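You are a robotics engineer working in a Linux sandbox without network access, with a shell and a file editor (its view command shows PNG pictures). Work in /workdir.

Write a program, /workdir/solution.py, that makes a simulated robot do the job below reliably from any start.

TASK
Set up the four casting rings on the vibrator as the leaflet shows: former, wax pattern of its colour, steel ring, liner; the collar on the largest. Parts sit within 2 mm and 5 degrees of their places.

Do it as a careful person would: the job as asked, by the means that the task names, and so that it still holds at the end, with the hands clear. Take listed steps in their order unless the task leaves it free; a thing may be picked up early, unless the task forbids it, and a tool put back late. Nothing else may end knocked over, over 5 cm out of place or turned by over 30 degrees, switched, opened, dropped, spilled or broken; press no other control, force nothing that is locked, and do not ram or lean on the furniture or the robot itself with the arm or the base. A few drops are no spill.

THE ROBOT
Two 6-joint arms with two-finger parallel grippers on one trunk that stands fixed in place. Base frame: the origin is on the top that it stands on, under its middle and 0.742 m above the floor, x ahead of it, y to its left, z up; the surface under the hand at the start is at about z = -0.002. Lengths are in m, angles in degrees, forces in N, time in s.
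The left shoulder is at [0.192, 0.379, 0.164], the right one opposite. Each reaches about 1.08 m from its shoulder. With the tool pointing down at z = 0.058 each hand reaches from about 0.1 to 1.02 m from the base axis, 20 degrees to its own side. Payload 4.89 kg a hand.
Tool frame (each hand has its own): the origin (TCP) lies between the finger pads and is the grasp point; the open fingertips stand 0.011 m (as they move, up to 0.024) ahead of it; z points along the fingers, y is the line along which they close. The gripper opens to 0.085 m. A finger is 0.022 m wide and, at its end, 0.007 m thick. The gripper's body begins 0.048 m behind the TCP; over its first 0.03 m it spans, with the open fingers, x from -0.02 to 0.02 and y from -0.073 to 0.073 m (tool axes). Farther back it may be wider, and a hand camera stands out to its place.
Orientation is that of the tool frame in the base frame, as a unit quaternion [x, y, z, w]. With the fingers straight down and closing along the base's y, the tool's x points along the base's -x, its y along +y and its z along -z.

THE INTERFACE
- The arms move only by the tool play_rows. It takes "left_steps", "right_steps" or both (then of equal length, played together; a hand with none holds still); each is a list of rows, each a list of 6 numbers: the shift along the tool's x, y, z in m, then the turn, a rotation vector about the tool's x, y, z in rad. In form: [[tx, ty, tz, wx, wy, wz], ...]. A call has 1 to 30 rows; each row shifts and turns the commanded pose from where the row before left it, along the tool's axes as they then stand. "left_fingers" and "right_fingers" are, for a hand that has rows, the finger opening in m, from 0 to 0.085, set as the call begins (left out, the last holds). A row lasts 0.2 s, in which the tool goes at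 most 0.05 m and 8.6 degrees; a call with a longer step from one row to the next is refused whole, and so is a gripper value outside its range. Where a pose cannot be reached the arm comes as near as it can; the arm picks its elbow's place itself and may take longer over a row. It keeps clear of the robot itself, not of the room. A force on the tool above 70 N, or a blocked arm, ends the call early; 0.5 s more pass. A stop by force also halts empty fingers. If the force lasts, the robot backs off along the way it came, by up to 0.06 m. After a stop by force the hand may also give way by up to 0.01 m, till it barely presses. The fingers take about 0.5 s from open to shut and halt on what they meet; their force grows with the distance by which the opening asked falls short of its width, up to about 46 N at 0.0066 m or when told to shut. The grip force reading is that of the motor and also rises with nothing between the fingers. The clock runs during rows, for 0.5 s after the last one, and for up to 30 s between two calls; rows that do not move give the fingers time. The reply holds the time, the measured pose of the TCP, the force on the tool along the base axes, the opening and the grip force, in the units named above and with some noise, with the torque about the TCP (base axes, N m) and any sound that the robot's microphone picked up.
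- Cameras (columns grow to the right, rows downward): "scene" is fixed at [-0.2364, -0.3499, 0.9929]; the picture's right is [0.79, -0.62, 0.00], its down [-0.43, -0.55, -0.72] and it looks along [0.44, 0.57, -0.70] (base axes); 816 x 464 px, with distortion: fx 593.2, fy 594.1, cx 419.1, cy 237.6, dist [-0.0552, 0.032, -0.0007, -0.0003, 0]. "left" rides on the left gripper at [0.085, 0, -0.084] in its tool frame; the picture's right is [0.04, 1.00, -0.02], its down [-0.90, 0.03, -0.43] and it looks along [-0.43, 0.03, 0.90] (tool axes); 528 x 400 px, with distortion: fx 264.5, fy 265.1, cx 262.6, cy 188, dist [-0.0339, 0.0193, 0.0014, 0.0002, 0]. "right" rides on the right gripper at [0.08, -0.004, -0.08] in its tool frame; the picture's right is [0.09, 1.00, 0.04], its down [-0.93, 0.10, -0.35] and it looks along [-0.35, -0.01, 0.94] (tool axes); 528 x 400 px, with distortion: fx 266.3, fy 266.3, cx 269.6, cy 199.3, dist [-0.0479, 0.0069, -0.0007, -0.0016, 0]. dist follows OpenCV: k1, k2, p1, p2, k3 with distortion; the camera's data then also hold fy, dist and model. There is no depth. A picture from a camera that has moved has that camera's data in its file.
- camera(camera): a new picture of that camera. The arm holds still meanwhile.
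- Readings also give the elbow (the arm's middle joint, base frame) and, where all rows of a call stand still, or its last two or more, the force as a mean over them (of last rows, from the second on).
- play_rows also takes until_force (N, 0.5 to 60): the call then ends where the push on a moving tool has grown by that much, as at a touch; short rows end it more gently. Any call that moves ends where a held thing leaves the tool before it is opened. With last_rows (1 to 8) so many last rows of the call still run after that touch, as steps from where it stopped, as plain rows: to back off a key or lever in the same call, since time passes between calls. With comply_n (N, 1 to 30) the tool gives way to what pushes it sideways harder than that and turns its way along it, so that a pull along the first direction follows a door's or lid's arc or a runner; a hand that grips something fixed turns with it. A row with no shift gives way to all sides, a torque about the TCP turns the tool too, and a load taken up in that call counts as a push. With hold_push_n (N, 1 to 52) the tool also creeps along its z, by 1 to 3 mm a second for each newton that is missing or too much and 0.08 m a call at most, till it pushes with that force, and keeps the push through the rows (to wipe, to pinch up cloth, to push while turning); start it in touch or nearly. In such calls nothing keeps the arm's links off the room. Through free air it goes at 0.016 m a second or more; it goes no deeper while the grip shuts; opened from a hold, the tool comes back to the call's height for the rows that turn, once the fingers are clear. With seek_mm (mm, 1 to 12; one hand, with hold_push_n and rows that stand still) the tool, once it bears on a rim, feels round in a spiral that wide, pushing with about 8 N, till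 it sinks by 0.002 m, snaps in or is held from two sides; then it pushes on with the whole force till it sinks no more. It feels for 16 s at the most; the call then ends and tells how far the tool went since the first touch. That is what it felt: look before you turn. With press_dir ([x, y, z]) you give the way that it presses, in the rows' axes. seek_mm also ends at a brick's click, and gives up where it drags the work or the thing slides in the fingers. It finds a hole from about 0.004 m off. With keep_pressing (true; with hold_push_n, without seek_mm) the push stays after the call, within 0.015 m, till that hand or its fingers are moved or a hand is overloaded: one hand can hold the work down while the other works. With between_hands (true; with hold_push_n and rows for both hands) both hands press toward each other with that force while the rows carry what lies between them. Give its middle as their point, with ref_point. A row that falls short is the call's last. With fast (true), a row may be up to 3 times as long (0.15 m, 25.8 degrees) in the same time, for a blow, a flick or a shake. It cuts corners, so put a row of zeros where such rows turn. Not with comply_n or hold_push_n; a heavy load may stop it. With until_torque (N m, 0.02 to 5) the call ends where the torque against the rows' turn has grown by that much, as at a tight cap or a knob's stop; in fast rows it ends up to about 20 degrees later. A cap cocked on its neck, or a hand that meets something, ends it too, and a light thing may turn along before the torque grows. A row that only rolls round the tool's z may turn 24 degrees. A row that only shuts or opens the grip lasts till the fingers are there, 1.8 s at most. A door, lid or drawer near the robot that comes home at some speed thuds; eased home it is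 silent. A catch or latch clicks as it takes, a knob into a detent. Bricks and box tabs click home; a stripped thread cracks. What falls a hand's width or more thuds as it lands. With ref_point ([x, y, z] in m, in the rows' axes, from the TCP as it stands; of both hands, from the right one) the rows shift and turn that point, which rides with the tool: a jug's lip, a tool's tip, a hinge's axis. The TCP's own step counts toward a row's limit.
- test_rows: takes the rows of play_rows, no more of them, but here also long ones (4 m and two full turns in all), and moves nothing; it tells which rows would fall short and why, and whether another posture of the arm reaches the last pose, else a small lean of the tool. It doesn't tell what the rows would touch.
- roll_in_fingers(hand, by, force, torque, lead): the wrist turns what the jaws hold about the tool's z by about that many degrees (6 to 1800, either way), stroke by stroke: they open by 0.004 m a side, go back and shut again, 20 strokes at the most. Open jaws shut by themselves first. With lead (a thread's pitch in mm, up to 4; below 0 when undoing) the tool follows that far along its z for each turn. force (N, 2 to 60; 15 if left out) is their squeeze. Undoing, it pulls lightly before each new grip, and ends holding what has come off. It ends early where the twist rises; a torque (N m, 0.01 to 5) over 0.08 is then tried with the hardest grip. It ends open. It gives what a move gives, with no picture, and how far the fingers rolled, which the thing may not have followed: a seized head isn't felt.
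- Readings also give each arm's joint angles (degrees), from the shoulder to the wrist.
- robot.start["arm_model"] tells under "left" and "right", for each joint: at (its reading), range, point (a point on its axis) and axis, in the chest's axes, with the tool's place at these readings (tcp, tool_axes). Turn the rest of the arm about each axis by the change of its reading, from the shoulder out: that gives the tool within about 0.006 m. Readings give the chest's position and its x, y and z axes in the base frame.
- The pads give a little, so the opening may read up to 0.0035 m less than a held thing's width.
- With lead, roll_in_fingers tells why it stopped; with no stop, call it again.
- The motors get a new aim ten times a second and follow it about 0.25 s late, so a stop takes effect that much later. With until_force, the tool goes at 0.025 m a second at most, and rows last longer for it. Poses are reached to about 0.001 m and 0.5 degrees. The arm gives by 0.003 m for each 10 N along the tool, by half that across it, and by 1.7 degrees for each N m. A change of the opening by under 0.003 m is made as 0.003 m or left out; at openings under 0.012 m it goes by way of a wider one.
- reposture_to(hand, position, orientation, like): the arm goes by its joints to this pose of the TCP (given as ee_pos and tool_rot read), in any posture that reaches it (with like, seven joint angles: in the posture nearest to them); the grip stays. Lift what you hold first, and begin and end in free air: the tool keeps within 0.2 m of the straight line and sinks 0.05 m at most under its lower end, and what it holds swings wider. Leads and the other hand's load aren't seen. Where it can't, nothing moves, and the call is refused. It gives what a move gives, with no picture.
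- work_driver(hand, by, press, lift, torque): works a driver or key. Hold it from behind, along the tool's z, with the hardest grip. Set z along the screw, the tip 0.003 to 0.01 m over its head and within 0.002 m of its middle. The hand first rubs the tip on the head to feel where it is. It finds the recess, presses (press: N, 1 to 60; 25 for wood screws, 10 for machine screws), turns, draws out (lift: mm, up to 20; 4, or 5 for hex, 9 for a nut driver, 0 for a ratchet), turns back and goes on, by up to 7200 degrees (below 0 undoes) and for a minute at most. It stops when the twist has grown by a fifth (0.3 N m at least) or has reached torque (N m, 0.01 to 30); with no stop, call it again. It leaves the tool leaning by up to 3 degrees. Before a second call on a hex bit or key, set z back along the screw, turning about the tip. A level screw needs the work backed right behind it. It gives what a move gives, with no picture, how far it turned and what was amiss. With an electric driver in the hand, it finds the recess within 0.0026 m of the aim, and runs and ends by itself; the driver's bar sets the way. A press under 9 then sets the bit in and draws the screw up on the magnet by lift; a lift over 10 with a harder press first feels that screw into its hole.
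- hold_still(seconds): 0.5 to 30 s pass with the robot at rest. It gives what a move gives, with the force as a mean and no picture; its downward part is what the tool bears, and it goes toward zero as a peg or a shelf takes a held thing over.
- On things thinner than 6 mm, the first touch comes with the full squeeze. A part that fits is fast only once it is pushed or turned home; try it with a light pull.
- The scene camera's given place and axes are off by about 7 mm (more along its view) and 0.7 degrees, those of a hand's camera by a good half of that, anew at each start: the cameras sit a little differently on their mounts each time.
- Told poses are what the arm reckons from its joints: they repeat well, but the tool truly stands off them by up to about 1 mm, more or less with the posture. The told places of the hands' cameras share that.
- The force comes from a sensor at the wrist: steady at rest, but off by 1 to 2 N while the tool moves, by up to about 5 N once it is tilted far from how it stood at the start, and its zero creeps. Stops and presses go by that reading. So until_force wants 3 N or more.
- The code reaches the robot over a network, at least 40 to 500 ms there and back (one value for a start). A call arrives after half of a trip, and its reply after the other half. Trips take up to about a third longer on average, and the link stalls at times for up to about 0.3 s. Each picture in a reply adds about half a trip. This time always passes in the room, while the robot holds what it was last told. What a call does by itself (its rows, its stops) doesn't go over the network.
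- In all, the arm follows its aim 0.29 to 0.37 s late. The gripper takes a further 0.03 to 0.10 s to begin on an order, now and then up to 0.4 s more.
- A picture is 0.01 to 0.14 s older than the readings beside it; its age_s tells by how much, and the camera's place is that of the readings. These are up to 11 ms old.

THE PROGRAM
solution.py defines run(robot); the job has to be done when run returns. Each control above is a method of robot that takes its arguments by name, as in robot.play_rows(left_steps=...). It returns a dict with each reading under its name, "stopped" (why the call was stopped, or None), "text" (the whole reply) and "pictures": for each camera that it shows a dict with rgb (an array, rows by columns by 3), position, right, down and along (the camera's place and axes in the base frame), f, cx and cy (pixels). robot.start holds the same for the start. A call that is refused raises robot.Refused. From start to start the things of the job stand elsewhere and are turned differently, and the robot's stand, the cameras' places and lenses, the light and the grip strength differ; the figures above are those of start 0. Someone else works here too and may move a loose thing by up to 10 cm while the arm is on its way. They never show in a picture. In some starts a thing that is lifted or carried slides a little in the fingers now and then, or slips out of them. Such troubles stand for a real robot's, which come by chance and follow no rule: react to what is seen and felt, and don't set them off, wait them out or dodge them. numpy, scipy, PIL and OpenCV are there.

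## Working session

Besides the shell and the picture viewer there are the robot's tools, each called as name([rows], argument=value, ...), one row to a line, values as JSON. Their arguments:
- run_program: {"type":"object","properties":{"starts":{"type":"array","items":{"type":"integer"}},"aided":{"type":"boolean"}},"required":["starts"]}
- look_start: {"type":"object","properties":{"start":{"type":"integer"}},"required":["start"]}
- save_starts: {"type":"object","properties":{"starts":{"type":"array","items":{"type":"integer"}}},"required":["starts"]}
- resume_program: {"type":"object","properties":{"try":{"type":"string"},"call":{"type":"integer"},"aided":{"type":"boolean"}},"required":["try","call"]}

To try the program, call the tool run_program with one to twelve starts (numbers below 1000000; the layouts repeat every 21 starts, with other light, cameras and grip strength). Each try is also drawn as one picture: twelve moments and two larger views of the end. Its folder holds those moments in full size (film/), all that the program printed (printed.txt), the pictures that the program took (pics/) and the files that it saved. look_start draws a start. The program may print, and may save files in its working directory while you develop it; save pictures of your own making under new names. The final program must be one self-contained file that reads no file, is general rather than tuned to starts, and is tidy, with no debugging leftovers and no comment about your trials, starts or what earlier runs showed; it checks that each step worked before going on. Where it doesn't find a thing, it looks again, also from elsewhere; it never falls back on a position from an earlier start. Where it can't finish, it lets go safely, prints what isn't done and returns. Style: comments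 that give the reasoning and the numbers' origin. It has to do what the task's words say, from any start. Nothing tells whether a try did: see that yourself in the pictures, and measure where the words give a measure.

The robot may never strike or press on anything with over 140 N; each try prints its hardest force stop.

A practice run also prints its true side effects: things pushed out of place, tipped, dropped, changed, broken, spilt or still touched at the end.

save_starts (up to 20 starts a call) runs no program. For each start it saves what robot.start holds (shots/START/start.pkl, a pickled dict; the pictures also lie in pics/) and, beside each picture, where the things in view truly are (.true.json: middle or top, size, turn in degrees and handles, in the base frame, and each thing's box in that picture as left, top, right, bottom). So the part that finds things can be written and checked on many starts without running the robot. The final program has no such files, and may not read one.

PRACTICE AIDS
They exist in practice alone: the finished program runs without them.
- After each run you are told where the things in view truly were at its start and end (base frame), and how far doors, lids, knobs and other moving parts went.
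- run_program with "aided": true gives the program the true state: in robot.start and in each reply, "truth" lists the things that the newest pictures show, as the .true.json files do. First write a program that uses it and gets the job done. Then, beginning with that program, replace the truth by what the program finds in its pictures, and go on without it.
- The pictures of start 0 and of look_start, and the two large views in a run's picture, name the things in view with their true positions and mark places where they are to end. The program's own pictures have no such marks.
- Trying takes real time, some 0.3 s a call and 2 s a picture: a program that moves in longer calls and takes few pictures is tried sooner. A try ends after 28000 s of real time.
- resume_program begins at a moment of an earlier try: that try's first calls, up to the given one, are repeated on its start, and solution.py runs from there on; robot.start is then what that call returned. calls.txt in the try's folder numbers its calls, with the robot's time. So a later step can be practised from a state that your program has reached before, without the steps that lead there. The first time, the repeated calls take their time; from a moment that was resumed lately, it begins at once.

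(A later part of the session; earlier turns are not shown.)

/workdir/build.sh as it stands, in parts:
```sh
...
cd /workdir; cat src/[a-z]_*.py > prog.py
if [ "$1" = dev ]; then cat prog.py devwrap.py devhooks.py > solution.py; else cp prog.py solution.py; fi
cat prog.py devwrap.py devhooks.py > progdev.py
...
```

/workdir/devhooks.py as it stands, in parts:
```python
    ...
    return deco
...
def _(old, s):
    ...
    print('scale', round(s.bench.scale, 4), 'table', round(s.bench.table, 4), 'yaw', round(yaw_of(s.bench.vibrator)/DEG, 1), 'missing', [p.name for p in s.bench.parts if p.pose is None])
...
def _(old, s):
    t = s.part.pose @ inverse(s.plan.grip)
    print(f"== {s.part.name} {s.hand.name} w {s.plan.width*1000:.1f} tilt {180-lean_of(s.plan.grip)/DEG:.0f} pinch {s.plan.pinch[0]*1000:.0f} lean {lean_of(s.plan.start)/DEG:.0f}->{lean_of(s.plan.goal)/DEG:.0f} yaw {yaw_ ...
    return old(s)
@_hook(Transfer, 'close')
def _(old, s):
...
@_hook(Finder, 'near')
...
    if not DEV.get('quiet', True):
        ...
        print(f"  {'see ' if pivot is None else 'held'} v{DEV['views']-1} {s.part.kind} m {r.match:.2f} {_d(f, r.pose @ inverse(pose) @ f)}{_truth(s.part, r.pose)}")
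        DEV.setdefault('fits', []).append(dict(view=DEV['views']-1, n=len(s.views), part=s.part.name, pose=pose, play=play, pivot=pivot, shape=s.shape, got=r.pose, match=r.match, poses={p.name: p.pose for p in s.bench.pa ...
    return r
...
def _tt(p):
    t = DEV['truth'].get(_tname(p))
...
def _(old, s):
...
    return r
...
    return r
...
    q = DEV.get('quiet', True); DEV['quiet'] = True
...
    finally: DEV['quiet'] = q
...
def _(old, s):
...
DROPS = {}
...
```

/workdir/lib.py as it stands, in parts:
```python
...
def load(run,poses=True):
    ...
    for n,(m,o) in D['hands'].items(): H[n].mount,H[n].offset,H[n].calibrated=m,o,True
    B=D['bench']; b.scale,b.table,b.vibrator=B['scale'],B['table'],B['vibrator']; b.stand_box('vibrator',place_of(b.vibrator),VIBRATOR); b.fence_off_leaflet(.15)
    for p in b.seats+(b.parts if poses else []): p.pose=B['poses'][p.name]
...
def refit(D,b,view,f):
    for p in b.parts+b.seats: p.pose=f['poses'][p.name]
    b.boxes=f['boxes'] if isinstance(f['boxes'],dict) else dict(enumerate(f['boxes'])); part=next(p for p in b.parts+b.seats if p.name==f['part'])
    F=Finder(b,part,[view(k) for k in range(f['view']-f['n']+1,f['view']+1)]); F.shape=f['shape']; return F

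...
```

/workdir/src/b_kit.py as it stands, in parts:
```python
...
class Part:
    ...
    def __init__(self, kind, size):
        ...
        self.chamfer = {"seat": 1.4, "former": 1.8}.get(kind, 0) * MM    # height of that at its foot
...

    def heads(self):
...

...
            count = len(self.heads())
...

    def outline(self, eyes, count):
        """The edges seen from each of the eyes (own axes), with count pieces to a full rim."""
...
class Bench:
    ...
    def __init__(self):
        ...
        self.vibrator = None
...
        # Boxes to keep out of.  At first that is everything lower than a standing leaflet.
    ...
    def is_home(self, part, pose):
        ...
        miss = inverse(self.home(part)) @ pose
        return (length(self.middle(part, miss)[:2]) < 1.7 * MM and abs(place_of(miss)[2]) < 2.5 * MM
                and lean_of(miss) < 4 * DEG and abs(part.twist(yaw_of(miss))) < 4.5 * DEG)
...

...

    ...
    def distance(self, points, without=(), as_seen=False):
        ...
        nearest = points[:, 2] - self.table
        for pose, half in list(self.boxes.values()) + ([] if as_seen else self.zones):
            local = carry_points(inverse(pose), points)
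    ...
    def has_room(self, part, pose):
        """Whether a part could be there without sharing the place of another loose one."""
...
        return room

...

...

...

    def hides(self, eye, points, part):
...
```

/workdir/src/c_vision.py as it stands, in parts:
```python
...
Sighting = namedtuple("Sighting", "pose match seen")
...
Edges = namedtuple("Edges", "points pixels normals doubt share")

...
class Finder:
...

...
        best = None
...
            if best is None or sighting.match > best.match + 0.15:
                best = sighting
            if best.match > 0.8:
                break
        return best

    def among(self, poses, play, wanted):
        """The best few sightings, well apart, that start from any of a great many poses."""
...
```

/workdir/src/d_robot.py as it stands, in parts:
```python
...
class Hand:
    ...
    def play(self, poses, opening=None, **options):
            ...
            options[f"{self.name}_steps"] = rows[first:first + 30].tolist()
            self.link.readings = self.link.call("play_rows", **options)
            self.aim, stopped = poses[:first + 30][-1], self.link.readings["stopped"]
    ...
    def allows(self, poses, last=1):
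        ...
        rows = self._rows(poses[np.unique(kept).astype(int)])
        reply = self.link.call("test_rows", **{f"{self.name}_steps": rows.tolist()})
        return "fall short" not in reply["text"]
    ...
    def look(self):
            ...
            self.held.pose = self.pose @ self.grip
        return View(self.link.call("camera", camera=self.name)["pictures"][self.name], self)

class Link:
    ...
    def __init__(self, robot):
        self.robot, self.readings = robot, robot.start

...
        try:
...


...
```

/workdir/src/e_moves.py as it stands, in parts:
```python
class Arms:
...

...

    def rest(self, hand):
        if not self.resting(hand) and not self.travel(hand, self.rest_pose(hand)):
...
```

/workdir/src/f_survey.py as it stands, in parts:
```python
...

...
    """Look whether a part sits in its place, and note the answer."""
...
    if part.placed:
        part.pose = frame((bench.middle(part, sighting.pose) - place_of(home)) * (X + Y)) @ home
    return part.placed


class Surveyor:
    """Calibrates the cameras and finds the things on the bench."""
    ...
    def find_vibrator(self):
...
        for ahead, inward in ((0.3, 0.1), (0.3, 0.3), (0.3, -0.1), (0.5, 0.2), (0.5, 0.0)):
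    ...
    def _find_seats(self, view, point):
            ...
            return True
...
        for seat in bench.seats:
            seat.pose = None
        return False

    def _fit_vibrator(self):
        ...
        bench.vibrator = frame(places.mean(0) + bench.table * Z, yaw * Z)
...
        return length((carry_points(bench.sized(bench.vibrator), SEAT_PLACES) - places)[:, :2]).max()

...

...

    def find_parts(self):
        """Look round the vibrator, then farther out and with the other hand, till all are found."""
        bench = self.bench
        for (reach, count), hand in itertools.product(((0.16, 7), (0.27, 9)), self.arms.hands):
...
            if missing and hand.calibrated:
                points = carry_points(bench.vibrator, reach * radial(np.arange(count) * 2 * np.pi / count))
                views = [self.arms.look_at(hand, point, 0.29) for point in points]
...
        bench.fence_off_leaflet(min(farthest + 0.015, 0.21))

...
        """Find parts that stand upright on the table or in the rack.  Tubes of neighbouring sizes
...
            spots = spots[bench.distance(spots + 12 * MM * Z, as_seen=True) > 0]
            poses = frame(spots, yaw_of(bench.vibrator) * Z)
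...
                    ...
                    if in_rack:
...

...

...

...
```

```bash
cd /workdir && export OMP_NUM_THREADS=1 && python - <<'E'
from ed import sub
import re
# ---- kit
sub('b','''        self.pose = None                                        # None while it is not found
        self.placed = False
''','''        self.pose = self.first_pose = None                      # where it was last and first seen
        self.lost, self.placed = True, False
''')
sub('b','''        self.boxes = []                                         # (middle pose, half sizes)''',
'''        self.boxes = {}                                         # name: (middle pose, half sizes)''')
sub('b','''    def stand_box(self, pose, size):
        self.boxes.append((raised(pose, size[2] * self.scale / 2), size * self.scale / 2))''',
'''    def stand_box(self, name, place, size):
        """Note a box on the table, turned as the vibrator is."""
        half = size * self.scale / 2
        self.boxes[name] = frame([*place[:2], self.table + half[2]], yaw_of(self.vibrator) * Z), half''')
sub('b','self.boxes + ([] if as_seen else self.zones)','list(self.boxes.values()) + ([] if as_seen else self.zones)')
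sub('b','''        return (length(place_of(miss)[:2]) < 1.7 * MM and abs''','''        return (length(self.middle(part, miss)[:2]) < 1.7 * MM and abs''')
sub('b','''        return all(length(self.middle(part, pose) - self.middle(other, other.pose))
                   > 0.8 * (part.radius + other.radius) * self.scale
                   for other in self.parts if other is not part and other.pose is not None and not other.placed)
''','''        room = np.ones(pose.shape[:-2], bool)
        for other in self.parts:
            if not (other is part or other.lost or other.placed):
                apart = length(self.middle(part, pose) - self.middle(other, other.pose))
                room &= apart > 0.7 * (part.radius + other.radius) * self.scale
        return room

    def about_middle(self, part, middles, turns):
        return frame(middles) @ turns @ frame(-part.height * self.scale / 2 * Z)

    def end_for_end(self, part, pose):
        return pose @ frame(part.height * self.scale * Z, np.pi * Y)

    def floor(self, part, spots):
        """Where a falling part would be stopped at each spot: as far down as a ball gets that
        is as thick as the part."""
        radius = min(part.radius, part.height / 2) * self.scale
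        balls = spots * (X + Y) + (self.table + 0.2) * Z
        for _ in range(25):
            balls = balls - along(Z, self.distance(balls, [part], as_seen=True) - 0.6 * radius)
        return balls - 0.6 * radius * Z
''')
sub('b','''    def outline(self, eyes, count):''','''    def attitudes(self):
        """Turns that cover the ways it can come to rest, closely enough for a fit to start from."""
        if self.kind == "pattern":
            count = len(self.heads())
            ends, leans, yaws = (0, 180), (28, 55, 82), np.arange(0, 360, 22.5)
            rolls = np.arange(3 if count > 1 else 1) * 120 / count
        elif self.kind == "former":
            ends, leans, yaws, rolls = (0, 180), (90,), np.arange(0, 360, 15), (0,)
        else:                                                   # a plain tube's ends are alike
            ends, leans, yaws, rolls = (0,), (90,), np.arange(0, 180, 15), (0,)
        angles = np.array([*itertools.product((0,), ends, rolls), *itertools.product(yaws, leans, rolls)]) * DEG
        return turned(Z, angles[:, 0]) @ turned(Y, angles[:, 1]) @ turned(Z, angles[:, 2])

    def outline(self, eyes, count):''')
# ---- vision
sub('c','''    def among(self, poses, play, wanted):''','''    def simplest(self, pose, plays, pivot=None):
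        """The fit with the least of these plays, unless one with more is clearly better."""
        best = None
        for play, trials in zip(plays, (150, 1000, 3000)):
            sighting = self.near(pose, play, pivot, trials)
            if best is None or sighting.match > best.match + 0.15:
                best = sighting
            if best.match > 0.8:
                break
        return best

    def among(self, poses, play, wanted):''')
# ---- robot
sub('d','''        self.robot, self.readings = robot, robot.start
''','''        self.robot, self.readings = robot, robot.start

    def call(self, control, **arguments):
        try:
            return getattr(self.robot, control)(**arguments)
        except self.robot.Refused as refusal:
            raise Setback(f"{control} was refused: {refusal}") from refusal
''')
sub('d','self.link.robot.play_rows(**options)','self.link.call("play_rows", **options)')
sub('d','self.link.robot.test_rows(**{','self.link.call("test_rows", **{')
sub('d','self.link.robot.camera(camera=self.name)','self.link.call("camera", camera=self.name)')
# ---- survey
s=open('src/f_survey.py').read()
a,b=s.index('def seen_home'),s.index('class Surveyor')
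s=s[:a]+s[b:]
s=s[:s.index('    def find_parts')]+'''    def views_of(self, aims):
        """A view for each aim (the arguments of look_at), by the hand that is out if it can."""
        views = [None] * len(aims)
        for hand in self.arms.by_readiness():
            views = [view or self.arms.look_at(hand, *aim) for view, aim in zip(views, aims)]
        return [view for view in views if view]

    def find_parts(self):
        """Look round the vibrator, then farther out and with the other hand, till all are found."""
        bench = self.bench
        for (reach, count), hand in itertools.product(((0.16, 7), (0.27, 9)), self.arms.hands):
            missing = [part for part in bench.parts if part.lost]
            if missing and hand.calibrated:
                points = carry_points(bench.vibrator, reach * radial(np.arange(count) * 2 * np.pi / count))
                views = [self.arms.look_at(hand, point, 0.29) for point in points]
                self._find_standing(missing, [view for view in views if view], reach + 0.18)
        # The leaflet stands just behind the farthest part.
        farthest = max((place_of(inverse(bench.vibrator) @ part.pose)[0] + part.radius
                        for part in bench.parts if not part.lost), default=0.1)
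        bench.fence_off_leaflet(min(farthest + 0.015, 0.21))

    def _find_standing(self, parts, views, reach):
        """Find parts that stand upright on the table or in the rack.  Tubes of neighbouring sizes
        look much alike, so the best matches choose first and no two share a place.  The yellow
        pattern looks like a gold crown, so it comes last and has to be in the others' rack."""
        bench, racked = self.bench, [part for part in self.bench.parts if part.kind == "pattern"]
        for in_rack in (False, True):
            spots = grid(place_of(bench.vibrator), reach, 3 * MM) + in_rack * RACK_FOOT * bench.scale * Z
            spots = spots[bench.distance(spots + 12 * MM * Z, as_seen=True) > 0]
            poses = frame(spots, yaw_of(bench.vibrator) * Z)
            offers = [(sighting, part) for part in parts if (part in racked) == in_rack
                      for sighting in Finder(bench, part, views).among(poses, play_of(1.5, 0, 0, 20 * in_rack), 4)]
            for sighting, part in sorted(offers, key=lambda offer: (in_rack * offer[1].size, -offer[0].match)):
                place = place_of(sighting.pose)
                stray = in_rack and any(length(place - place_of(other.pose)) > 3.5 * RACK_PIECE[0]
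                                        for other in racked if not other.lost)
                if part.lost and sighting.match > GOOD_MATCH and not stray and bench.has_room(part, sighting.pose):
                    twist = part.twist(yaw_of(sighting.pose) - yaw_of(bench.vibrator))
                    part.pose = part.first_pose = frame(place, (yaw_of(bench.vibrator) + twist) * Z)
                    part.lost = False
                    if in_rack:
                        bench.stand_box(part.name, place, RACK_PIECE)

    def survey(self):
        """Does whatever of the survey is not done yet."""
        if not self.bench.boxes:
            self.find_vibrator()
        for hand in sorted(self.arms.hands, key=self.arms.resting):
            if not hand.calibrated:
                self.calibrate(hand)
        if not self.arms.by_readiness():
            raise Setback("the cameras could not be calibrated")
        self.find_parts()

    def review(self):
        """Look whether the vibrator and the uppermost part of each set are still in place."""
        bench = self.bench
        middle = place_of(bench.vibrator) + 0.09 * Z
        views = self.views_of([(middle, 0.19, 22 * DEG, yaw * DEG) for yaw in (-100, 20, 140)])
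        if not views:
            return
        found = [Finder(bench, seat, views).among(frame(grid(place_of(seat.pose), 0.12, 3 * MM)),
                                                  play_of(1.5, 0), 2)[0] for seat in bench.seats]
        shifts = [place_of(sighting.pose) - place_of(seat.pose) for seat, sighting in zip(bench.seats, found)]
        if min(sighting.match for sighting in found) > GOOD_MATCH and length(np.array(shifts)).max() > 1.5 * MM:
            for part in bench.seats + [part for part in bench.parts if part.placed]:
                part.pose = frame(shifts[part.size]) @ part.pose
            self._fit_vibrator()
        for size in range(4):
            for part in reversed([part for part in bench.parts if part.placed and part.size == size]):
                if seen_home(bench, part, views, FAINT_MATCH):
                    break
'''
s=s.replace('''        """Look down on the table before each arm in turn.  Returns the hand that saw the seats."""''','''        """Look down on the table before each arm in turn, till the seats are seen."""''').replace('''                    return hand
''','''                    return
''')
s=s.replace('''        for seat in bench.seats:
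            seat.pose = None
''','''        bench.boxes.clear()
        for seat in bench.seats:
            seat.pose = None
''').replace('''        return length((carry_points(bench.sized(bench.vibrator)''','''        bench.stand_box("vibrator", places.mean(0), VIBRATOR)
        return length((carry_points(bench.sized(bench.vibrator)''')
s=s.replace('class Surveyor','''def seen_home(bench, part, views, needed):
    """Look whether a part sits in its place, and note the answer."""
    home, yaw = bench.home(part), part.twist(2 * DEG) / DEG
    sighting = Finder(bench, part, views).simplest(home, [play_of(0.6, 0.6, 0.7, yaw), play_of(1.5, 3, 3, 3 * yaw)])
    part.placed = sighting.match > needed and bench.is_home(part, sighting.pose)
    part.lost = not part.placed
    if part.placed:
        part.pose = frame((bench.middle(part, sighting.pose) - place_of(home)) * (X + Y)) @ home
    return part.placed


class Surveyor''')
s+='''

class Search:
    """The search for one part that was moved, has fallen or was missed."""

    PLAY = play_of(2, 3, 10, 10)                        # half the steps between the poses tried

    def __init__(self, surveyor, part):
        self.surveyor, self.arms, self.bench, self.part = surveyor, surveyor.arms, surveyor.bench, part

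    def run(self):
        """Look round where it was last, then ever wider.  Returns whether it was found."""
        bench, part = self.bench, self.part
        home, middle = bench.home(part), place_of(bench.vibrator)
        last = middle if part.pose is None else place_of(part.pose) * (X + Y) + bench.table * Z
        known = [pose for pose in (home, part.pose, part.first_pose) if pose is not None]
        examined = []
        for centre, reach, count in ((last, 0.05, 3), (last, 0.18, 6), (middle, 0.2, 7), (middle, 0.38, 11)):
            points = centre + reach * radial(np.arange(count) * 2 * np.pi / count) + 0.03 * Z
            finder = Finder(bench, part, self.surveyor.views_of([(point, 0.27) for point in points]))
            leads = finder.among(self._resting_poses(finder, grid(centre, reach + 0.15, 3.5 * MM)), self.PLAY, 6)
            leads += [finder.near(pose, play_of(1.5, 1.5, 2, 5)) for pose in known]
            best, best_views = Sighting(None, 0.0, 0.0), []
            for lead in sorted(leads, key=lambda sighting: -sighting.match)[:4]:
                place = bench.middle(part, lead.pose)
                if lead.match > max(0.3, best.match - 0.2) and all(length(place - old) > 0.012 for old in examined):
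                    examined.append(place)
                    views = self._look_closely(place)
                    sighting = self._measure(lead.pose, views)
                    if sighting.match > best.match:
                        best, best_views = sighting, views
            if best.match > GOOD_MATCH:
                near_home = length(place_of(best.pose) - place_of(home)) < 8 * MM
                if not (near_home and seen_home(bench, part, best_views, best.match - 0.12)):
                    part.pose, part.lost = best.pose, False
                return True
        # It is nowhere else, so a fainter sign of it in its place will do.
        return seen_home(bench, part, self._look_closely(bench.middle(part, home)), FAIR_MATCH)

    def _resting_poses(self, finder, spots):
        """All the ways it could lie at those of the spots that show its colour."""
        bench, part, turns = self.bench, self.part, self.part.attitudes()
        girth = HUB[0, 0] if part.kind == "pattern" else part.radius
        heights = (np.abs(turns[:, 2, 2]) * part.height / 2 + np.sin(lean_of(turns)) * girth) * bench.scale
        spots = bench.floor(part, spots)
        if part.kind in ("former", "pattern"):          # the others show the table through their middle
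            points, tint, count = spots + heights.min() * Z, 0, 0
            for view in finder.views:
                pixels = view.project(np.eye(4), points)
                tint, count = tint + sample(view.tint(part.colour), pixels), count + sample(view.free, pixels)
            spots = spots[np.argsort(-tint / (count + np.ones(len(spots))))[:1200]]
        poses = bench.about_middle(part, spots[:, None] + along(Z, heights), turns).reshape(-1, 4, 4)
        return poses[bench.has_room(part, poses)]

    def _look_closely(self, point):
        """Views from three sides; with the other hand too, if the first cannot get round it."""
        views = []
        for hand in self.arms.by_readiness():
            views += filter(None, [self.arms.look_at(hand, point, 0.16, 27 * DEG, yaw * DEG)
                                   for yaw in (-100, 20, 140)])
            sights = [unit(place_of(view.pose) - point) for view in views]
            if any(one @ other < np.cos(25 * DEG) for one in sights for other in sights):
                break
        return views

    def _measure(self, lead, views):
        """The best fit near a lead, from its most promising attitudes."""
        bench, part, turns = self.bench, self.part, self.part.attitudes()
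        finder = Finder(bench, part, views)
        middles = np.concatenate([grid(bench.middle(part, lead) + height * MM * Z, 7 * MM, 2.3 * MM)
                                  for height in (-8, -4, 0, 4, 8)])
        poses = bench.about_middle(part, middles[:, None], turns)
        scores = finder.score(poses.reshape(-1, 4, 4), 18, blurred=True).reshape(poses.shape[:2])
        starts = [poses[scores[:, turn].argmax(), turn] for turn in np.argsort(-scores.max(0))[:6]]
        best = max((finder.near(pose, self.PLAY) for pose in [lead] + starts), key=lambda s: s.match)
        best = max(best, finder.near(best.pose, self.PLAY / 3), key=lambda s: s.match)
        if part.kind not in ("former", "pattern") and lean_of(best.pose) > np.pi / 2:
            best = best._replace(pose=bench.end_for_end(part, best.pose))
        # If it stands on a known level, that gives its height and lean better than the pictures.
        levels = [bench.table + height * bench.scale for height in (0, RACK_FOOT, VIBRATOR[2])]
        level = min(levels + [bench.home(part)[2, 3]], key=lambda height: abs(height - best.pose[2, 3]))
        if lean_of(best.pose) < 7 * DEG and abs(level - best.pose[2, 3]) < 4 * MM:
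            upright = frame([*bench.middle(part, best.pose)[:2], level], yaw_of(best.pose) * Z)
            standing = finder.near(upright, play_of(1, 0, 0, part.twist(3 * DEG) / DEG))
            if standing.match > best.match - 0.1:
                best = best._replace(pose=standing.pose)
        return best if bench.has_room(part, best.pose) else best._replace(match=0.0)
'''
open('src/f_survey.py','w').write(s)
sub('c','''FAIR_MATCH = 0.45                                       # a part that is there reaches 0.6 to 1
''','''# A part that is there reaches 0.55 to 1, a bare place up to 0.4.  The more surely a part is
# expected, the less has to be seen of it.
FAINT_MATCH, FAIR_MATCH, GOOD_MATCH = 0.38, 0.45, 0.52
''')
sub('e','''    def rest(self, hand):''','''    def by_readiness(self):
        """The hands that can measure, the one that is out first."""
        return sorted((hand for hand in self.hands if hand.calibrated), key=self.resting)

    def rest(self, hand):''')
# ---- planner
s=open('src/g_plan.py').read()
s=s[:s.index('class Planner')]+'''class Planner:
    """Ranks the ways to take a part from where it is to where it is wanted."""

    # Leaning about the closing line keeps the pads flat on the part, and moves the wrist by up to
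    # 0.15 m: out to the far side of the bench, or away from an arm's foot.  A part that has
    # fallen over needs a far greater angle between the tool and its axis.
    TILTS = np.array([0, -8, 8, -16, 16, -24, 24, -34, 34]) * DEG
    FALLEN_TILTS = np.arange(-165, 166, 10) * DEG

    def __init__(self, arms):
        self.arms, self.bench = arms, arms.bench

    def _cost(self, hand, poses, balls, without):
        """How awkward it is to come straight down to each pose; infinite where that cannot be."""
        lean, costs = np.pi - lean_of(poses), np.full(poses.shape[:-2], np.inf)
        steep = lean < 72 * DEG
        if steep.any():
            column = raised(poses[steep], np.array([0, 0.012, 0.025, 0.045])[:, None])
            gaps = (self.bench.distance(carry_points(column, balls[:, :3]), without) - balls[:, 3]).min(0)
            room = self.arms.freedom(hand, raised(poses[steep], np.array([0, 0.05, 0.1])[:, None])).min(0)
            cost = (np.exp(-np.maximum(gaps, 0) / (3 * MM)).sum(-1) + 5 * np.exp(-np.maximum(room, -0.01) / 0.018)
                    + lean[steep] / (16 * DEG) + (lean[steep] / (45 * DEG)) ** 4)
            costs[steep] = np.where((gaps.min(-1) > 0.8 * MM) & (room > -8 * MM), cost, np.inf)
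        return costs

    def _offers(self, part, start, goal, hand, hold, pinch):
        """The cheapest plans with one hand and hold, each with its cost."""
        tilts = self.FALLEN_TILTS if has_fallen(start) else self.TILTS
        tools = turned(Z, hold.spins) @ frame(hold.points) @ DOWN @ turned(Y, tilts[:, None]) @ frame(-pinch)
        balls = gripper_balls(hold.width + SPARE)
        picking = self._cost(hand, start @ tools, balls, [part])
        # A liner is let go with the fingers over its ring, and the collar's finger is over the bore.
        passed = [part, self.bench.support(part)] if part.kind in ("liner", "collar") else [part]
        placing = self._cost(hand, goal @ tools, balls, passed)
        turns = wrapped(hold.spins - hold.spins[:, None])
        turning = 0.4 * np.abs(yaw_of(goal @ turned(Z, turns) @ inverse(start)))
        if part.kind == "pattern" and not has_fallen(goal):
            # The pads must leave the peg free.  The heads are to stand as in the leaflet; where
            # that is out of reach, the pattern is stood in its former anyhow and turned afterwards.
            placing[carry_points(tools, balls[:, :3])[..., 2].min(-1) < HUB[0, 1] * self.bench.scale + MM] = np.inf
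            turning += 20 * (np.abs(part.twist(turns)) > DEG)
        costs = picking[:, :, None] + placing[:, None] + turning
        for tilt, pick, place in zip(*np.unravel_index(np.argsort(costs, None)[:30], costs.shape)):
            yield costs[tilt, pick, place], Plan(hand, hold.width, pinch, inverse(tools[tilt, pick]),
                                                 start, goal @ turned(Z, turns[pick, place]))

    def plans(self, part, goal):
        starts, offers = [part.pose], []
        if part.kind in ("ring", "liner") and has_fallen(part.pose):
            starts.append(self.bench.end_for_end(part, part.pose))
        for start, hand, hold in itertools.product(starts, self.arms.by_readiness(), holds_of(part, self.bench.scale)):
            # Where on the pad the part is pinched: aside of its middle, behind its tip, and a cost.
            # A leaning pad dips one corner, so it may have to pinch near that corner.
            pinches = [(0, hold.past, 0)] + [(aside * MM, past * MM, 8 - past + abs(aside) / 3)
                                             for aside in (-7.5, -4, 4, 7.5) for past in (2.2, 3, 5)]
            for aside, past, extra in pinches:
                pinch = np.array([aside, 0, fingertip(hold.width) - past])
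                offers += [(cost + extra + hold.cost + 0.7 * self.arms.resting(hand), plan)
                           for cost, plan in self._offers(part, start, goal, hand, hold, pinch)]
        return [plan for cost, plan in sorted(offers, key=lambda offer: offer[0]) if np.isfinite(cost)]

    def choose(self, part, goal):
        """The best plan that has a free way which the robot's own check passes as well, or None."""
        for plan in self.plans(part, goal)[:60]:
            hand, pick, place = plan.hand, plan.start @ inverse(plan.grip), plan.goal @ inverse(plan.grip)
            carry = next(self.arms.ways(hand, raised(pick, 0.015), raised(place, self.bench.overhead(part)),
                                        self.arms.balls(plan.width, part, plan.grip), [part]), None)
            if carry is None:
                continue
            self.arms.rest(self.arms.other(hand))
            if abs(hand.asked - plan.width - SPARE) > MM:               # the check goes by the opening
                hand.fingers(plan.width + SPARE)
            reach = self.arms.way_to(hand, raised(pick, 0.03))
            if reach is None:
                continue
            # The check overlooks misses under 3 mm, so it also gets poses that far to each side.
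            reach = np.concatenate([reach, frame(3.5 * MM * radial(np.arange(5) * 0.4 * np.pi)) @ pick])
            if hand.allows(reach, 6) and hand.allows(np.concatenate([reach, carry, place[None]])):
                return plan
        return None

    def lay_by(self, part):
        """A pose, on its side, from which a part is easily stood up.  It is sought where parts
        stood at the start, since only there the table is known to be bare."""
        bench = self.bench
        spots = np.concatenate([grid(place_of(other.first_pose), 0.03, 0.02) for other in bench.parts
                                if other.first_pose is not None and other.kind != "pattern"])
        poses = bench.about_middle(part, spots[:, None] + part.radius * bench.scale * Z,
                                   turned(Z, np.arange(8) * np.pi / 4) @ turned(Y, np.pi / 2)).reshape(-1, 4, 4)
        tool = frame(part.height * bench.scale * Z) @ DOWN @ turned(Y, -np.pi / 4) @ frame(-0.035 * Z)
        balls = self.arms.balls(FULLY_OPEN, part, inverse(tool))
        costs = [self._cost(hand, raised(poses, 0.01) @ tool, balls, [part]) for hand in self.arms.by_readiness()]
        return poses[np.min(costs, 0).argmin()]
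'''
a=s.index('Plan = namedtuple'); b=s.index('SPARE =')
s=s[:a]+'''# A plan: that point and the part's pose in the tool's axes, and the part's pose at both ends.
Plan = namedtuple("Plan", "hand width pinch grip start goal")
'''+s[b:]
s=s.replace('def holds_of','''def has_fallen(pose):
    return lean_of(pose) > 25 * DEG


def holds_of''')
open('src/g_plan.py','w').write(s)
# ---- transfer
sub('h','''        self.origin = part.pose

''','''        part.pose = self.origin = plan.start
        self.lifted = False

''')
sub('h','''        hand.grip[1, 3] = grip[1, 3]
''','''        hand.grip[1, 3] = grip[1, 3]
        self.lifted = True
''')
s=open('src/h_transfer.py').read()
a=s.index('        finder = Finder(self.bench, part, [view], squash)'); b=s.index('        if best.match >= FAIR_MATCH:')
s=s[:a]+'''        pivot = hand.pose @ frame(self.plan.pinch, np.arctan2(hand.pose[2, 0], hand.pose[2, 2]) * Y)
        plays = np.repeat([MM, DEG], 3) * [[0.1, 0.4, 0.1, 0.7, 0.3, 0.7], [0.1, 0.4, 4, 1, 5, 1],
                                           [4, 0.4, 4, 1.5, 7, 2]]
        best = Finder(self.bench, part, [view], squash).simplest(part.pose, plays, pivot)
        if best.match < FAIR_MATCH and hand.reading("grasp_force") < 1:
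            hand.held = hand.grip = None
            part.pose = frame(place_of(self.slipped_at if self.slipped_at is not None else part.pose) * (X + Y)
                              + self.bench.table * Z)
            raise Setback("it slipped out of the fingers")
'''.replace('''place_of(self.slipped_at if self.slipped_at is not None else part.pose) * (X + Y)
                              + self.bench.table * Z''','place_of(part.pose) * (X + Y) + self.bench.table * Z')+s[b:]
s=s.replace('return frame(place_of(self.bench.home(self.part)), self.plan.yaw * Z)','return frame(place_of(self.bench.home(self.part)), turn_of(self.plan.goal))')
s=s[:s.index('    def run(self):')]+'''    def fit(self):
        self.pick()
        for attempt in range(8):
            try:
                self.carry()
                if (self.insert_liner if self.part.kind == "liner" else self.insert)(attempt):
                    break
            except Stopped:
                self.check_grip(self.hand.look())
        else:
            raise Setback("it does not go in")
        self.release()
        self.inspect()

    def set_down(self, pose):
        hand = self.hand
        self.ease(raised(hand.aim, 0.015), 0.003)
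        self.go(raised(pose @ inverse(hand.grip), 0.02))
        hand.slide(pose @ inverse(hand.grip), 0.002, until_force=TOUCH)

    def set_aside(self):
        self.pick()
        self.set_down(self.plan.goal)
        self.release()
        self.part.lost = True                           # it may roll a little

    def back_out(self):
        """After a setback: put what is held back where it came from, and get clear."""
        hand = self.hand
        self.part.lost = True
        if hand.held:
            try:
                self.set_down(self.origin)
            except Setback:                             # then on whatever lies under the hand
                if hand.reading("grasp_force") > 1:
                    hand.slide(raised(hand.aim, self.bench.table - self.tips(hand.aim)), 0.003, until_force=TOUCH)
        self.release()
'''
s=s.replace('seen_home(self.bench, self.part, views)','seen_home(self.bench, self.part, views, FAINT_MATCH)')
open('src/h_transfer.py','w').write(s)
open('src/i_job.py','w').write('''

class Job:
    ROUNDS, TRIES = 3, 6                                # over all parts, and for one part in a round

    def __init__(self, robot):
        self.bench = Bench()
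        self.arms = Arms(robot, self.bench)
        self.surveyor, self.planner = Surveyor(self.arms), Planner(self.arms)

    @staticmethod
    def succeeds(subject, step, *arguments):
        try:
            step(*arguments)
        except Setback as setback:
            print(f"{subject}: {setback}.")
            return False
        return True

    def attempt(self, part):
        """One try at a part.  Raises a Setback only if another try would change nothing."""
        if part.lost and not Search(self.surveyor, part).run():
            raise Setback("it cannot be found")
        if part.placed:
            return
        plan, step = self.planner.choose(part, self.bench.home(part)), Transfer.fit
        if plan is None and has_fallen(part.pose):
            # It lies badly or on its head, so it is first laid down where there is room.
            plan, step = self.planner.choose(part, self.planner.lay_by(part)), Transfer.set_aside
        if plan is None:
            raise Setback("neither hand can get at it")
        transfer = Transfer(self.arms, part, plan)
        if not self.succeeds(f"The {part.name}", step, transfer):
            self.succeeds("Backing out", transfer.back_out)
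            if transfer.lifted:                         # it may have struck the others
                self.succeeds("Looking over the work", self.surveyor.review)

    def assemble(self):
        """Work through the parts in the leaflet's order, always at the first that is not in place."""
        tries = dict.fromkeys(self.bench.parts, self.TRIES)
        while due := [part for part in tries if tries[part] and not part.placed and self.bench.is_due(part)]:
            part = due[0]
            tries[part] = tries[part] - 1 if self.succeeds(f"The {part.name}", self.attempt, part) else 0
        self.succeeds("Looking over the work", self.surveyor.review)

    def run(self):
        if any(self.succeeds("The survey", self.surveyor.survey) for _ in range(self.ROUNDS)):
            for _ in range(self.ROUNDS):
                if not all(part.placed for part in self.bench.parts):
                    self.assemble()
        for hand in self.arms.hands:
            self.succeeds("Drawing back", self.arms.rest, hand)
        missing = [part.name for part in self.bench.parts if not part.placed]
        print(f"Not in place: {', '.join(missing)}." if missing else "All four casting rings are set up.")
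''')
open('src/z_run.py','w').write('\n\ndef run(robot):\n    Job(robot).run()\n')
# ---- dev
s=open('devhooks.py').read()
s=s.replace("@_hook(Job, 'survey')","@_hook(Surveyor, 'survey')")
a=s.index("@_hook(Transfer, 'run')"); b=s.index("@_hook(Transfer, 'close')")
s=s[:a]+'''@_hook(Transfer, 'pick')
def _(old, s):
    t = s.part.pose @ inverse(s.plan.grip)
    print(f"== {s.part.name} {s.hand.name} w {s.plan.width*1000:.1f} tilt {180-lean_of(s.plan.grip)/DEG:.0f} pinch {s.plan.pinch[0]*1000:.0f} lean {lean_of(s.plan.start)/DEG:.0f}->{lean_of(s.plan.goal)/DEG:.0f} yaw {yaw_of(t@DOWN)/DEG:.0f}->{yaw_of(s.plan.goal@inverse(s.plan.grip)@DOWN)/DEG:.0f} call {len(DEV['calls'])} t {s.hand.link.readings['time']}")
    return old(s)
'''+s[b:]
s=s.replace("def _(old, s, pose, play, pivot=None, **k):\n    r = old(s, pose, play, pivot, **k)","def _(old, s, pose, play, pivot=None, trials=600):\n    r = old(s, pose, play, pivot, trials)").replace("boxes=list(s.bench.boxes)","boxes=dict(s.bench.boxes)")
s=s[:s.index("@_hook(Surveyor, 'find_standing')")]+'''def _state(b): return dict(poses={p.name: p.pose for p in b.parts + b.seats}, flags={p.name: (p.lost, p.placed) for p in b.parts}, boxes=dict(b.boxes), view=DEV['views'], call=len(DEV['calls']))
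def _tt(p):
    t = DEV['truth'].get(_tname(p))
    return f" T{(np.array(t['centre'])*1000).round()} tilt {t['tilt']} age {len(DEV['calls'])-t['call']}" if t else ''
@_hook(Search, 'run')
def _(old, s):
    DEV['quiet'] = True; DEV.setdefault('searches', []).append(dict(_state(s.bench), part=s.part.name)); c = _time.process_time()
    try: r = old(s)
    finally: DEV['quiet'] = False
    p = s.part; print(f"  SEARCH#{len(DEV['searches'])-1} {p.name} {r} placed {p.placed}", r and (s.bench.middle(p, p.pose)*1000).round(), r and round(lean_of(p.pose)/DEG), _tt(p), 'cpu', round(_time.process_time()-c))
    return r
@_hook(Search, '_measure')
def _(old, s, lead, views):
    r = old(s, lead, views); DEV.setdefault('measures', []).append(dict(_state(s.bench), part=s.part.name, lead=lead, n=len(views), got=r.pose, match=r.match))
    print(f"  measure#{len(DEV['measures'])-1} v{DEV['views']-1} m {r.match:.2f} {(s.bench.middle(s.part, r.pose)*1000).round()} lean {lean_of(r.pose)/DEG:.0f}")
    return r
@_hook(Finder, 'among')
def _(old, s, *a):
    q = DEV.get('quiet', True); DEV['quiet'] = True
    try: return old(s, *a)
    finally: DEV['quiet'] = q
@_hook(Surveyor, 'review')
def _(old, s):
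    was = [p for p in s.bench.parts if p.placed]; old(s); print('  REVIEW lost:', [p.name for p in was if not p.placed])
DROPS = {}
_rng = np.random.default_rng()
@_hook(Arms, 'travel')
def _(old, s, hand, goal, opening=None):
    p = hand.held
    if p and length(place_of(goal) - place_of(hand.aim)) > .06 and p.name not in DEV.setdefault('dropped', []):
        DEV['dropped'].append(p.name)
        if _rng.random() < DROPS.get(p.kind, 0):
            way = s.way_to(hand, goal)
            if way is not None:
                hand.play(way[:_rng.integers(1, len(way))]); w = hand.asked; hand.play(hand.aim[None], min(w + .018, .085)); hand.fingers(w)
                print('  PRACTICE DROP', (place_of(hand.pose @ hand.grip)*1000).round()); raise Stopped('dropped')
    return old(s, hand, goal, opening)
'''
open('devhooks.py','w').write(s)
sub('lib.py','b.stand_box(b.vibrator,VIBRATOR)',"b.stand_box('vibrator',place_of(b.vibrator),VIBRATOR)")
sub('lib.py',"b.boxes=f['boxes'];","b.boxes=f['boxes'] if isinstance(f['boxes'],dict) else dict(enumerate(f['boxes']));")
open('lib.py','a').write('''
def restore(D,b,f):
    for p in b.parts+b.seats: p.pose=f['poses'][p.name]; p.first_pose=D['first'][p.name]
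    for p in b.parts: p.lost,p.placed=f['flags'][p.name]
    b.boxes=dict(f['boxes']); return next(p for p in b.parts if p.name==f['part'])
def layout(st):
    B=pickle.load(open('tmp/layouts.pkl','rb'))[st]; b=Bench(); arms=Arms(FakeRobot(pickle.load(open(f'shots/{st%21}/start.pkl','rb'))),b)
    for h in arms.hands: h.calibrated=True
    b.scale,b.table,b.vibrator=B['scale'],B['table'],B['vibrator']; b.stand_box('vibrator',place_of(b.vibrator),VIBRATOR)
    for p in b.seats+b.parts:
        p.pose=p.first_pose=B['poses'][p.name]; p.lost=False
        if st==16 and p.name=='mini yellow pattern': p.pose=p.first_pose=frame([.302,.592,.003],yaw_of(b.vibrator)*Z)
        if p.kind=='pattern': b.stand_box(p.name,place_of(p.pose),RACK_PIECE)
    b.fence_off_leaflet(min(.21,max(place_of(inverse(b.vibrator)@p.pose)[0]+p.radius for p in b.parts)+.015))
    return b,arms
''')
E
cat > t6.py <<'E'
from lib import *
for st in map(int,sys.argv[1:]):
    b,arms=layout(st); t0=time.time()
    P=Planner(arms); out=[]; cur=arms.hands[0]; arms.resting=lambda h:h is not cur
    for p in b.parts:
        pl=next(iter(P.plans(p,b.home(p))),None)
        if pl: cur=pl.hand
        out.append('NONE' if pl is None else f"{pl.hand.name[0]}{180-lean_of(pl.grip)/DEG:.0f}"+(f"p{pl.pinch[0]*1000:.0f}" if pl.pinch[0] else '')+(f"w{pl.width*1000:.0f}y{wrapped(yaw_of(pl.goal)-yaw_of(b.vibrator))/DEG:.0f}" if p.kind=='pattern' else '')+('F' if arms.rest_pose(arms.hands[0])[0,3]>0 else ''))
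        p.pose=b.home(p); p.placed=True
    print(st,round(time.time()-t0),' '.join(out))
E
bash build.sh dev && (timeout 500 python t6.py 2 16 5 & timeout 500 python t6.py 11 15 1; wait)
```

```text
2 61 l8 l0 r16p4 l0 l0w11y15 l8w19y0 l0w19y0 l0w21y0 l0 l0 r0 l0 r0 l0 l0 l0 l0
16 58 l16 l8 l34p-8 l0 l0w11y0 l16w19y0F l0w19y0F l8w21y0F l0F l16F l8F l0F l8F l16F l0F l0F l0F
5 56 r0 l0 r8 r0 l0w11y-15 l16w19y0 l0w19y0 l8w21y0 l0 r0 r0 r0 r0 r0 r0 r0 l0
11 62 l8 l8 l24p4 l0 l0w11y0 l8w19y0 l0w19y0F l0w21y0F l0F l24F l0F l0F l8F l8F l0F l0F l0F
15 57 r16 l0 l34p-8 l0 l0w11y0 l8w19y0 l0w19y0 l0w21y0 l0 r0 r0 l0 r0 r0 r0 r8 l0
1 57 l8 l0 l24p-8 l0 l0w12y0 l0w20y0 l0w20y0 l0w22y0 l0 r8 r0 l0 r0 r8 r0 l0 l0
```

```bash
cd /workdir && export OMP_NUM_THREADS=1 && python - <<'E'
from ed import sub
sub('g','''            turning += 20 * (np.abs(part.twist(turns)) > DEG)''','''            turning += 20 * (np.abs(part.twist(turns)) > DEG) + 6 * (np.abs(turns) > DEG) * (not has_fallen(start))''')
sub('b','''    def about_middle(self''','''    def upright(self, part, place, yaw):
        """Of the yaws at which a part looks the same, this takes the one nearest the vibrator's."""
        return frame(place, (yaw_of(self.vibrator) + part.twist(yaw - yaw_of(self.vibrator))) * Z)

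    def about_middle(self''')
sub('f','''                    twist = part.twist(yaw_of(sighting.pose) - yaw_of(bench.vibrator))
                    part.pose = part.first_pose = frame(place, (yaw_of(bench.vibrator) + twist) * Z)
''','''                    part.pose = part.first_pose = bench.upright(part, place, yaw_of(sighting.pose))
''')
sub('f','upright = frame([*bench.middle(part, best.pose)[:2], level], yaw_of(best.pose) * Z)','upright = bench.upright(part, [*bench.middle(part, best.pose)[:2], level], yaw_of(best.pose))')
E
bash build.sh dev; cat > t21.py <<'E'
from lib import *
for run,name,far,close in (('017_start11','small white liner',(103,104),(105,106)),('017_start12','mini yellow pattern',(49,50),(51,52)),('017_start2','mini yellow former',(25,26),(27,28))):
    D,b,arms,view=load(run); DEV['bench']=b
    f=[f for f in D['fits'] if f['part']==name and f['view'] in close][0]; F=refit(D,b,view,f); p=F.part
    for q in b.parts: q.lost=False; q.first_pose=None; q.placed=q.pose[2,3]>.04
    print(b.middle(p,p.pose)*1000); p.pose=frame([.05,0,0])@p.pose; p.lost=True
    S=Surveyor(arms); S.views_of=lambda a:[view(k) for k in far]; s=Search(S,p); s._look_closely=lambda a:[view(k) for k in close+far]
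    s.run()
    t0=time.time(); P=Planner(arms); L=P.lay_by(p); print('layby',b.middle(p,L),L[:3,2],time.time()-t0)
    p.pose=L; pl=P.plans(p,b.home(p)); print(len(pl),[(q.hand.name,round(180-lean_of(q.grip)/DEG),q.pinch[0]) for q in pl[:3]],time.time()-t0)
    p.pose=b.end_for_end(p,frame([*L[:2,3],b.table])); pl=P.plans(p,L); print(len(pl),[(q.hand.name,round(180-lean_of(q.grip)/DEG),q.pinch[0]) for q in pl[:3]],time.time()-t0)
E
python t21.py 2>&1 | tail -40 | cut -c1-200
```

```text
Traceback (most recent call last):
  File "/workdir/t21.py", line 5, in <module>
    for q in b.parts: q.lost=False; q.first_pose=None; q.placed=q.pose[2,3]>.04
                                                                ~~~~~~^^^^^
TypeError: 'NoneType' object is not subscriptable
```

```bash
cd /workdir && export OMP_NUM_THREADS=1 && sed -i "s/for q in b.parts: q.lost=False; q.first_pose=None; q.placed=q.pose\[2,3\]>.04/for q in b.parts: q.lost=q.pose is None; q.first_pose=D['first'][q.name]; q.placed=not q.lost and q.pose[2,3]>.04/" t21.py; python t21.py 2>&1 | tail -40 | cut -c1-200
```

```text
[448.03 181.37  21.38]
  measure#0 v-1 m 0.92 [448. 182.  21.] lean 0
  SEARCH#0 small white liner True placed False [448. 182.  21.] 0  cpu 5
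layby [0.42 0.11 0.02] [-0.71 -0.71  0.  ] 0.6295745372772217
480 [('left', 45, np.float64(0.0)), ('left', 45, np.float64(0.0)), ('left', 45, np.float64(0.0))] 9.369318008422852
316 [('left', 34, np.float64(0.0)), ('left', 34, np.float64(0.0)), ('left', 34, np.float64(0.0))] 15.053399324417114
[354.81 557.31  24.04]
  measure#1 v-1 m 0.69 [355. 557.  24.] lean 0
  SEARCH#1 mini yellow pattern True placed False [355. 557.  24.] 0  cpu 3
layby [0.34 0.17 0.  ] [-0.71 -0.71  0.  ] 0.6630635261535645
0 [] 5.056924819946289
0 [] 8.864261388778687
[264.5  475.96   0.15]
  measure#2 v-1 m 0.88 [264. 476.   0.] lean 0
  SEARCH#2 mini yellow former True placed False [264. 476.   0.] 0  cpu 3
layby [0.31 0.48 0.01] [0. 1. 0.] 0.6173455715179443
156 [('left', 55, np.float64(-0.0075)), ('left', 55, np.float64(-0.0075)), ('left', 55, np.float64(0.0075))] 4.408868312835693
0 [] 7.844296216964722
```

```bash
cd /workdir && export OMP_NUM_THREADS=1 && cat > t22.py <<'E'
from lib import *
b,arms=layout(12); P=Planner(arms)
for p in b.parts[:4]: p.pose=b.home(p); p.placed=True
p=b.parts[4]; L=P.lay_by(p); p.pose=L; hold=holds_of(p,b.scale)[0]; print(len(holds_of(p,b.scale)))
for aside in (-7.5,7.5):
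    pinch=np.array([aside*MM,0,fingertip(hold.width)-.0022]); T=P.FALLEN_TILTS[8:17]
    tools = turned(Z, hold.spins[:1]) @ frame(hold.points) @ DOWN @ turned(Y, T[:, None]) @ frame(-pinch); balls=gripper_balls(hold.width+SPARE)
    print(T/DEG)
    for pose in (L,b.home(p)):
        g=(b.distance(carry_points(pose@tools,balls[:,:3]),[p])-balls[:,3])[:,0]; print((g.min(-1)*1000).round(1),g.argmin(-1),(arms.freedom(arms.hands[0],pose@tools)[:,0]*1000).round())
    print(carry_points(tools, balls[:, :3])[..., 2].min(-1)[:,0]*1000)
print(len(P.plans(p,b.home(p))))
E
python t22.py
```

```text
1
[-85. -75. -65. -55. -45. -35. -25. -15.  -5.]
[ -2.2   2.4   2.    1.7   1.5   1.4  -5.  -17.7 -40.2] [27  0  0  0  0  0 32 32 32] [ 57.  62.  64.  47.  30.  16.   5. -17. -47.]
[-31.9 -31.1 -20.2  -6.   -4.1  -2.3   0.2   3.1   6.2] [33 34 34  4 18 18  4 18 18] [-1000. -1000. -1000. -1000. -1000. -1000. -1000.   -20.     9.]
[-68.33 -44.88 -19.66  -2.32  -0.52   1.71   4.29   7.14  10.18]
[-85. -75. -65. -55. -45. -35. -25. -15.  -5.]
[  1.6  -1.5  -4.3  -6.9  -9.1 -10.9 -12.2 -32.2 -55.1] [ 0  0  0  0  0  0  0 32 32] [ 59.  65.  55.  39.  23.  10.  -3. -32. -62.]
[-32.8 -30.9  -6.6   5.8   6.    6.2   6.5   6.9   7.4] [34 34 34  4  4  4  4  4  4] [-1000. -1000. -1000. -1000. -1000. -1000. -1000.    -3.    26.]
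[-53.38 -30.39  -6.06   9.97  10.09  10.31  10.63  11.02  11.49]
0
```

```bash
cd /workdir && export OMP_NUM_THREADS=1 && python - <<'E'
from ed import sub
sub('g','''        return [Hold(spins, (part.height * scale - depth) * Z, 2 * part.radius * scale, depth, 0)]
''','''        hold = Hold(spins, (part.height * scale - depth) * Z, 2 * part.radius * scale, depth, 0)
        return [hold._replace(points=depth * Z) if lean_of(part.pose) > 135 * DEG else hold]
''')
sub('g','2: [(spins[::12], 2)], 3: []}','2: [(spins[::12], 2)], 3: [(spins, 8)]}')
sub('g','''            # Where on the pad the part is pinched: aside of its middle, behind its tip, and a cost.
            # A leaning pad dips one corner, so it may have to pinch near that corner.
            pinches = [(0, hold.past, 0)] + [(aside * MM, past * MM, 8 - past + abs(aside) / 3)
                                             for aside in (-7.5, -4, 4, 7.5) for past in (2.2, 3, 5)]
            for aside, past, extra in pinches:''','''            for aside, past, extra in [(0, hold.past, 0)] + self.PINCHES:''')
sub('g','''    FALLEN_TILTS = np.arange(-165, 166, 10) * DEG
''','''    FALLEN_TILTS = np.arange(-165, 166, 10) * DEG
    # A leaning pad dips one corner, so it may have to pinch near that corner: so far aside of
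    # its middle and behind its tip, at this cost.
    PINCHES = [(side * aside * MM, past * MM, 8 - past + aside / 3) for side in (-1, 1)
               for aside, past in ((4, 5), (4, 3), (7, 5), (7, 3), (7.5, 2.2), (8.4, 1.7))]
''')
sub('h','''        for squeeze in np.arange(first''','''        if self.part.kind == "pattern" and has_fallen(self.origin):
            first -= 6 * more                           # its heads may meet the pads corner first
        for squeeze in np.arange(first''')
E
bash build.sh dev; python t21.py 2>&1 | grep -v measure | cut -c1-150;  cat > t23.py <<'E'
from lib import *
rng=np.random.default_rng(int(sys.argv[1]))
for st in map(int,sys.argv[2:]):
    b,arms=layout(st); P=Planner(arms); out=[]
    for p in b.parts:
        if p.kind=='pattern' or rng.random()<.3:
            home=b.home(p)
            while True:
                u=rng.random(); spot=b.floor(p,(place_of(p.first_pose)*u+place_of(home)*(1-u)+rng.normal(0,.03,3))[None])[0]
                lean,h=(90,p.radius) if p.kind!='pattern' else [(75,.0076),(83,.0065),(96,.0055),(96,.0055)][p.size]
                pose=b.about_middle(p,spot+h*b.scale*Z,turned(Z,rng.random()*6.3)@turned(Y,lean*DEG)@turned(Z,[45,-90,0,0][p.size]*DEG))
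                pts=carry_points(b.sized(pose),np.array([[0,0,0],[0,0,p.height]]))
                if b.distance(pts,[p]).min()>min(h*.8,.004 if p.kind=='pattern' else 1) and min(abs(spot[2]-b.table),abs(spot[2]-b.table-.0585*b.scale))<.0003: break
            p.pose=pose; pl=P.plans(p,home); tag=''
            if not pl: pl=P.plans(p,P.lay_by(p)); tag='aside:'
            out.append(f"{p.kind[:3]}{p.size}@{'plate' if spot[2]>.03 else 'table'}:{tag}"+(f"{pl[0].hand.name[0]}{180-lean_of(pl[0].grip)/DEG:.0f}p{pl[0].pinch[0]*1000:.1f}y{p.twist(yaw_of(pl[0].goal)-yaw_of(home))/DEG:.0f}" if pl else 'NONE'))
        p.pose=b.home(p); p.placed=True
    print(st,' '.join(out),flush=True)
E
(timeout 450 python t23.py 0 2 12 5 & timeout 450 python t23.py 1 11 14 1; wait)
```

```text
[448.03 181.37  21.38]
  SEARCH#0 small white liner True placed False [448. 182.  21.] 0  cpu 5
layby [0.42 0.11 0.02] [-0.71 -0.71  0.  ] 0.6162703037261963
494 [('left', 45, np.float64(0.0)), ('left', 45, np.float64(0.0)), ('left', 45, np.float64(0.0))] 8.801815032958984
17 [('left', 34, np.float64(0.007)), ('left', 34, np.float64(0.0075)), ('left', 34, np.float64(0.007))] 13.91921615600586
[354.81 557.31  24.04]
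  SEARCH#1 mini yellow pattern True placed False [355. 557.  24.] 0  cpu 3
layby [0.34 0.17 0.  ] [-0.71 -0.71  0.  ] 0.6217427253723145
0 [] 8.773975849151611
0 [] 15.858268737792969
[264.5  475.96   0.15]
  SEARCH#2 mini yellow former True placed False [264. 476.   0.] 0  cpu 3
layby [0.31 0.48 0.01] [0. 1. 0.] 0.6177785396575928
169 [('left', 55, np.float64(-0.007)), ('left', 55, np.float64(-0.007)), ('left', 55, np.float64(0.007))] 4.311371564865112
0 [] 7.716088533401489
2 for2@plate:r45p-7.0y0 pat3@plate:l65p-8.4y0 pat2@plate:aside:NONE pat1@table:l65p7.5y0 pat0@plate:l45p4.0y0 lin3@plate:aside:NONE lin2@table:l55p0.0y-0 lin1@table:l65p4.0y0 col0@table:l55p-4.0y-0
11 for1@table:aside:l105p0.0y0 for0@plate:l55p-7.0y-0 pat3@plate:l45p4.0y0 pat2@plate:aside:NONE pat1@table:aside:NONE pat0@plate:aside:NONE rin3@table:aside:NONE rin1@table:l55p0.0y0 rin0@table:aside:l85p0.0y0 lin2@table:l55p8.4y0 lin0@table:l45p0.0y0
12 for2@table:aside:l55p-8.4y0 pat3@plate:l55p4.0y0 pat2@plate:aside:l105p-7.0y-87 pat1@table:aside:NONE pat0@plate:l45p-4.0y0 lin0@table:l45p0.0y0
14 for2@plate:r45p-7.0y0 pat3@plate:l65p-8.4y0 pat2@plate:aside:NONE pat1@table:aside:NONE pat0@plate:aside:NONE rin3@table:l65p0.0y0 rin1@table:r65p0.0y0 lin3@plate:r45p0.0y0
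5 for3@plate:l45p-7.0y-0 for2@plate:r55p-7.0y0 for1@table:aside:r95p0.0y-0 pat3@plate:l55p-4.0y0 pat2@table:aside:NONE pat1@table:aside:NONE pat0@plate:l45p4.0y0 rin3@table:l65p-7.0y0 rin2@table:l55p0.0y-0 lin0@table:l55p0.0y-0 col0@table:l55p4.0y-0
1 for3@plate:l55p-7.0y0 pat3@table:l65p8.4y0 pat2@table:aside:l75p8.4y-87 pat1@plate:l65p4.0y0 pat0@plate:aside:NONE lin1@table:l55p0.0y0 lin0@table:l45p0.0y0
```

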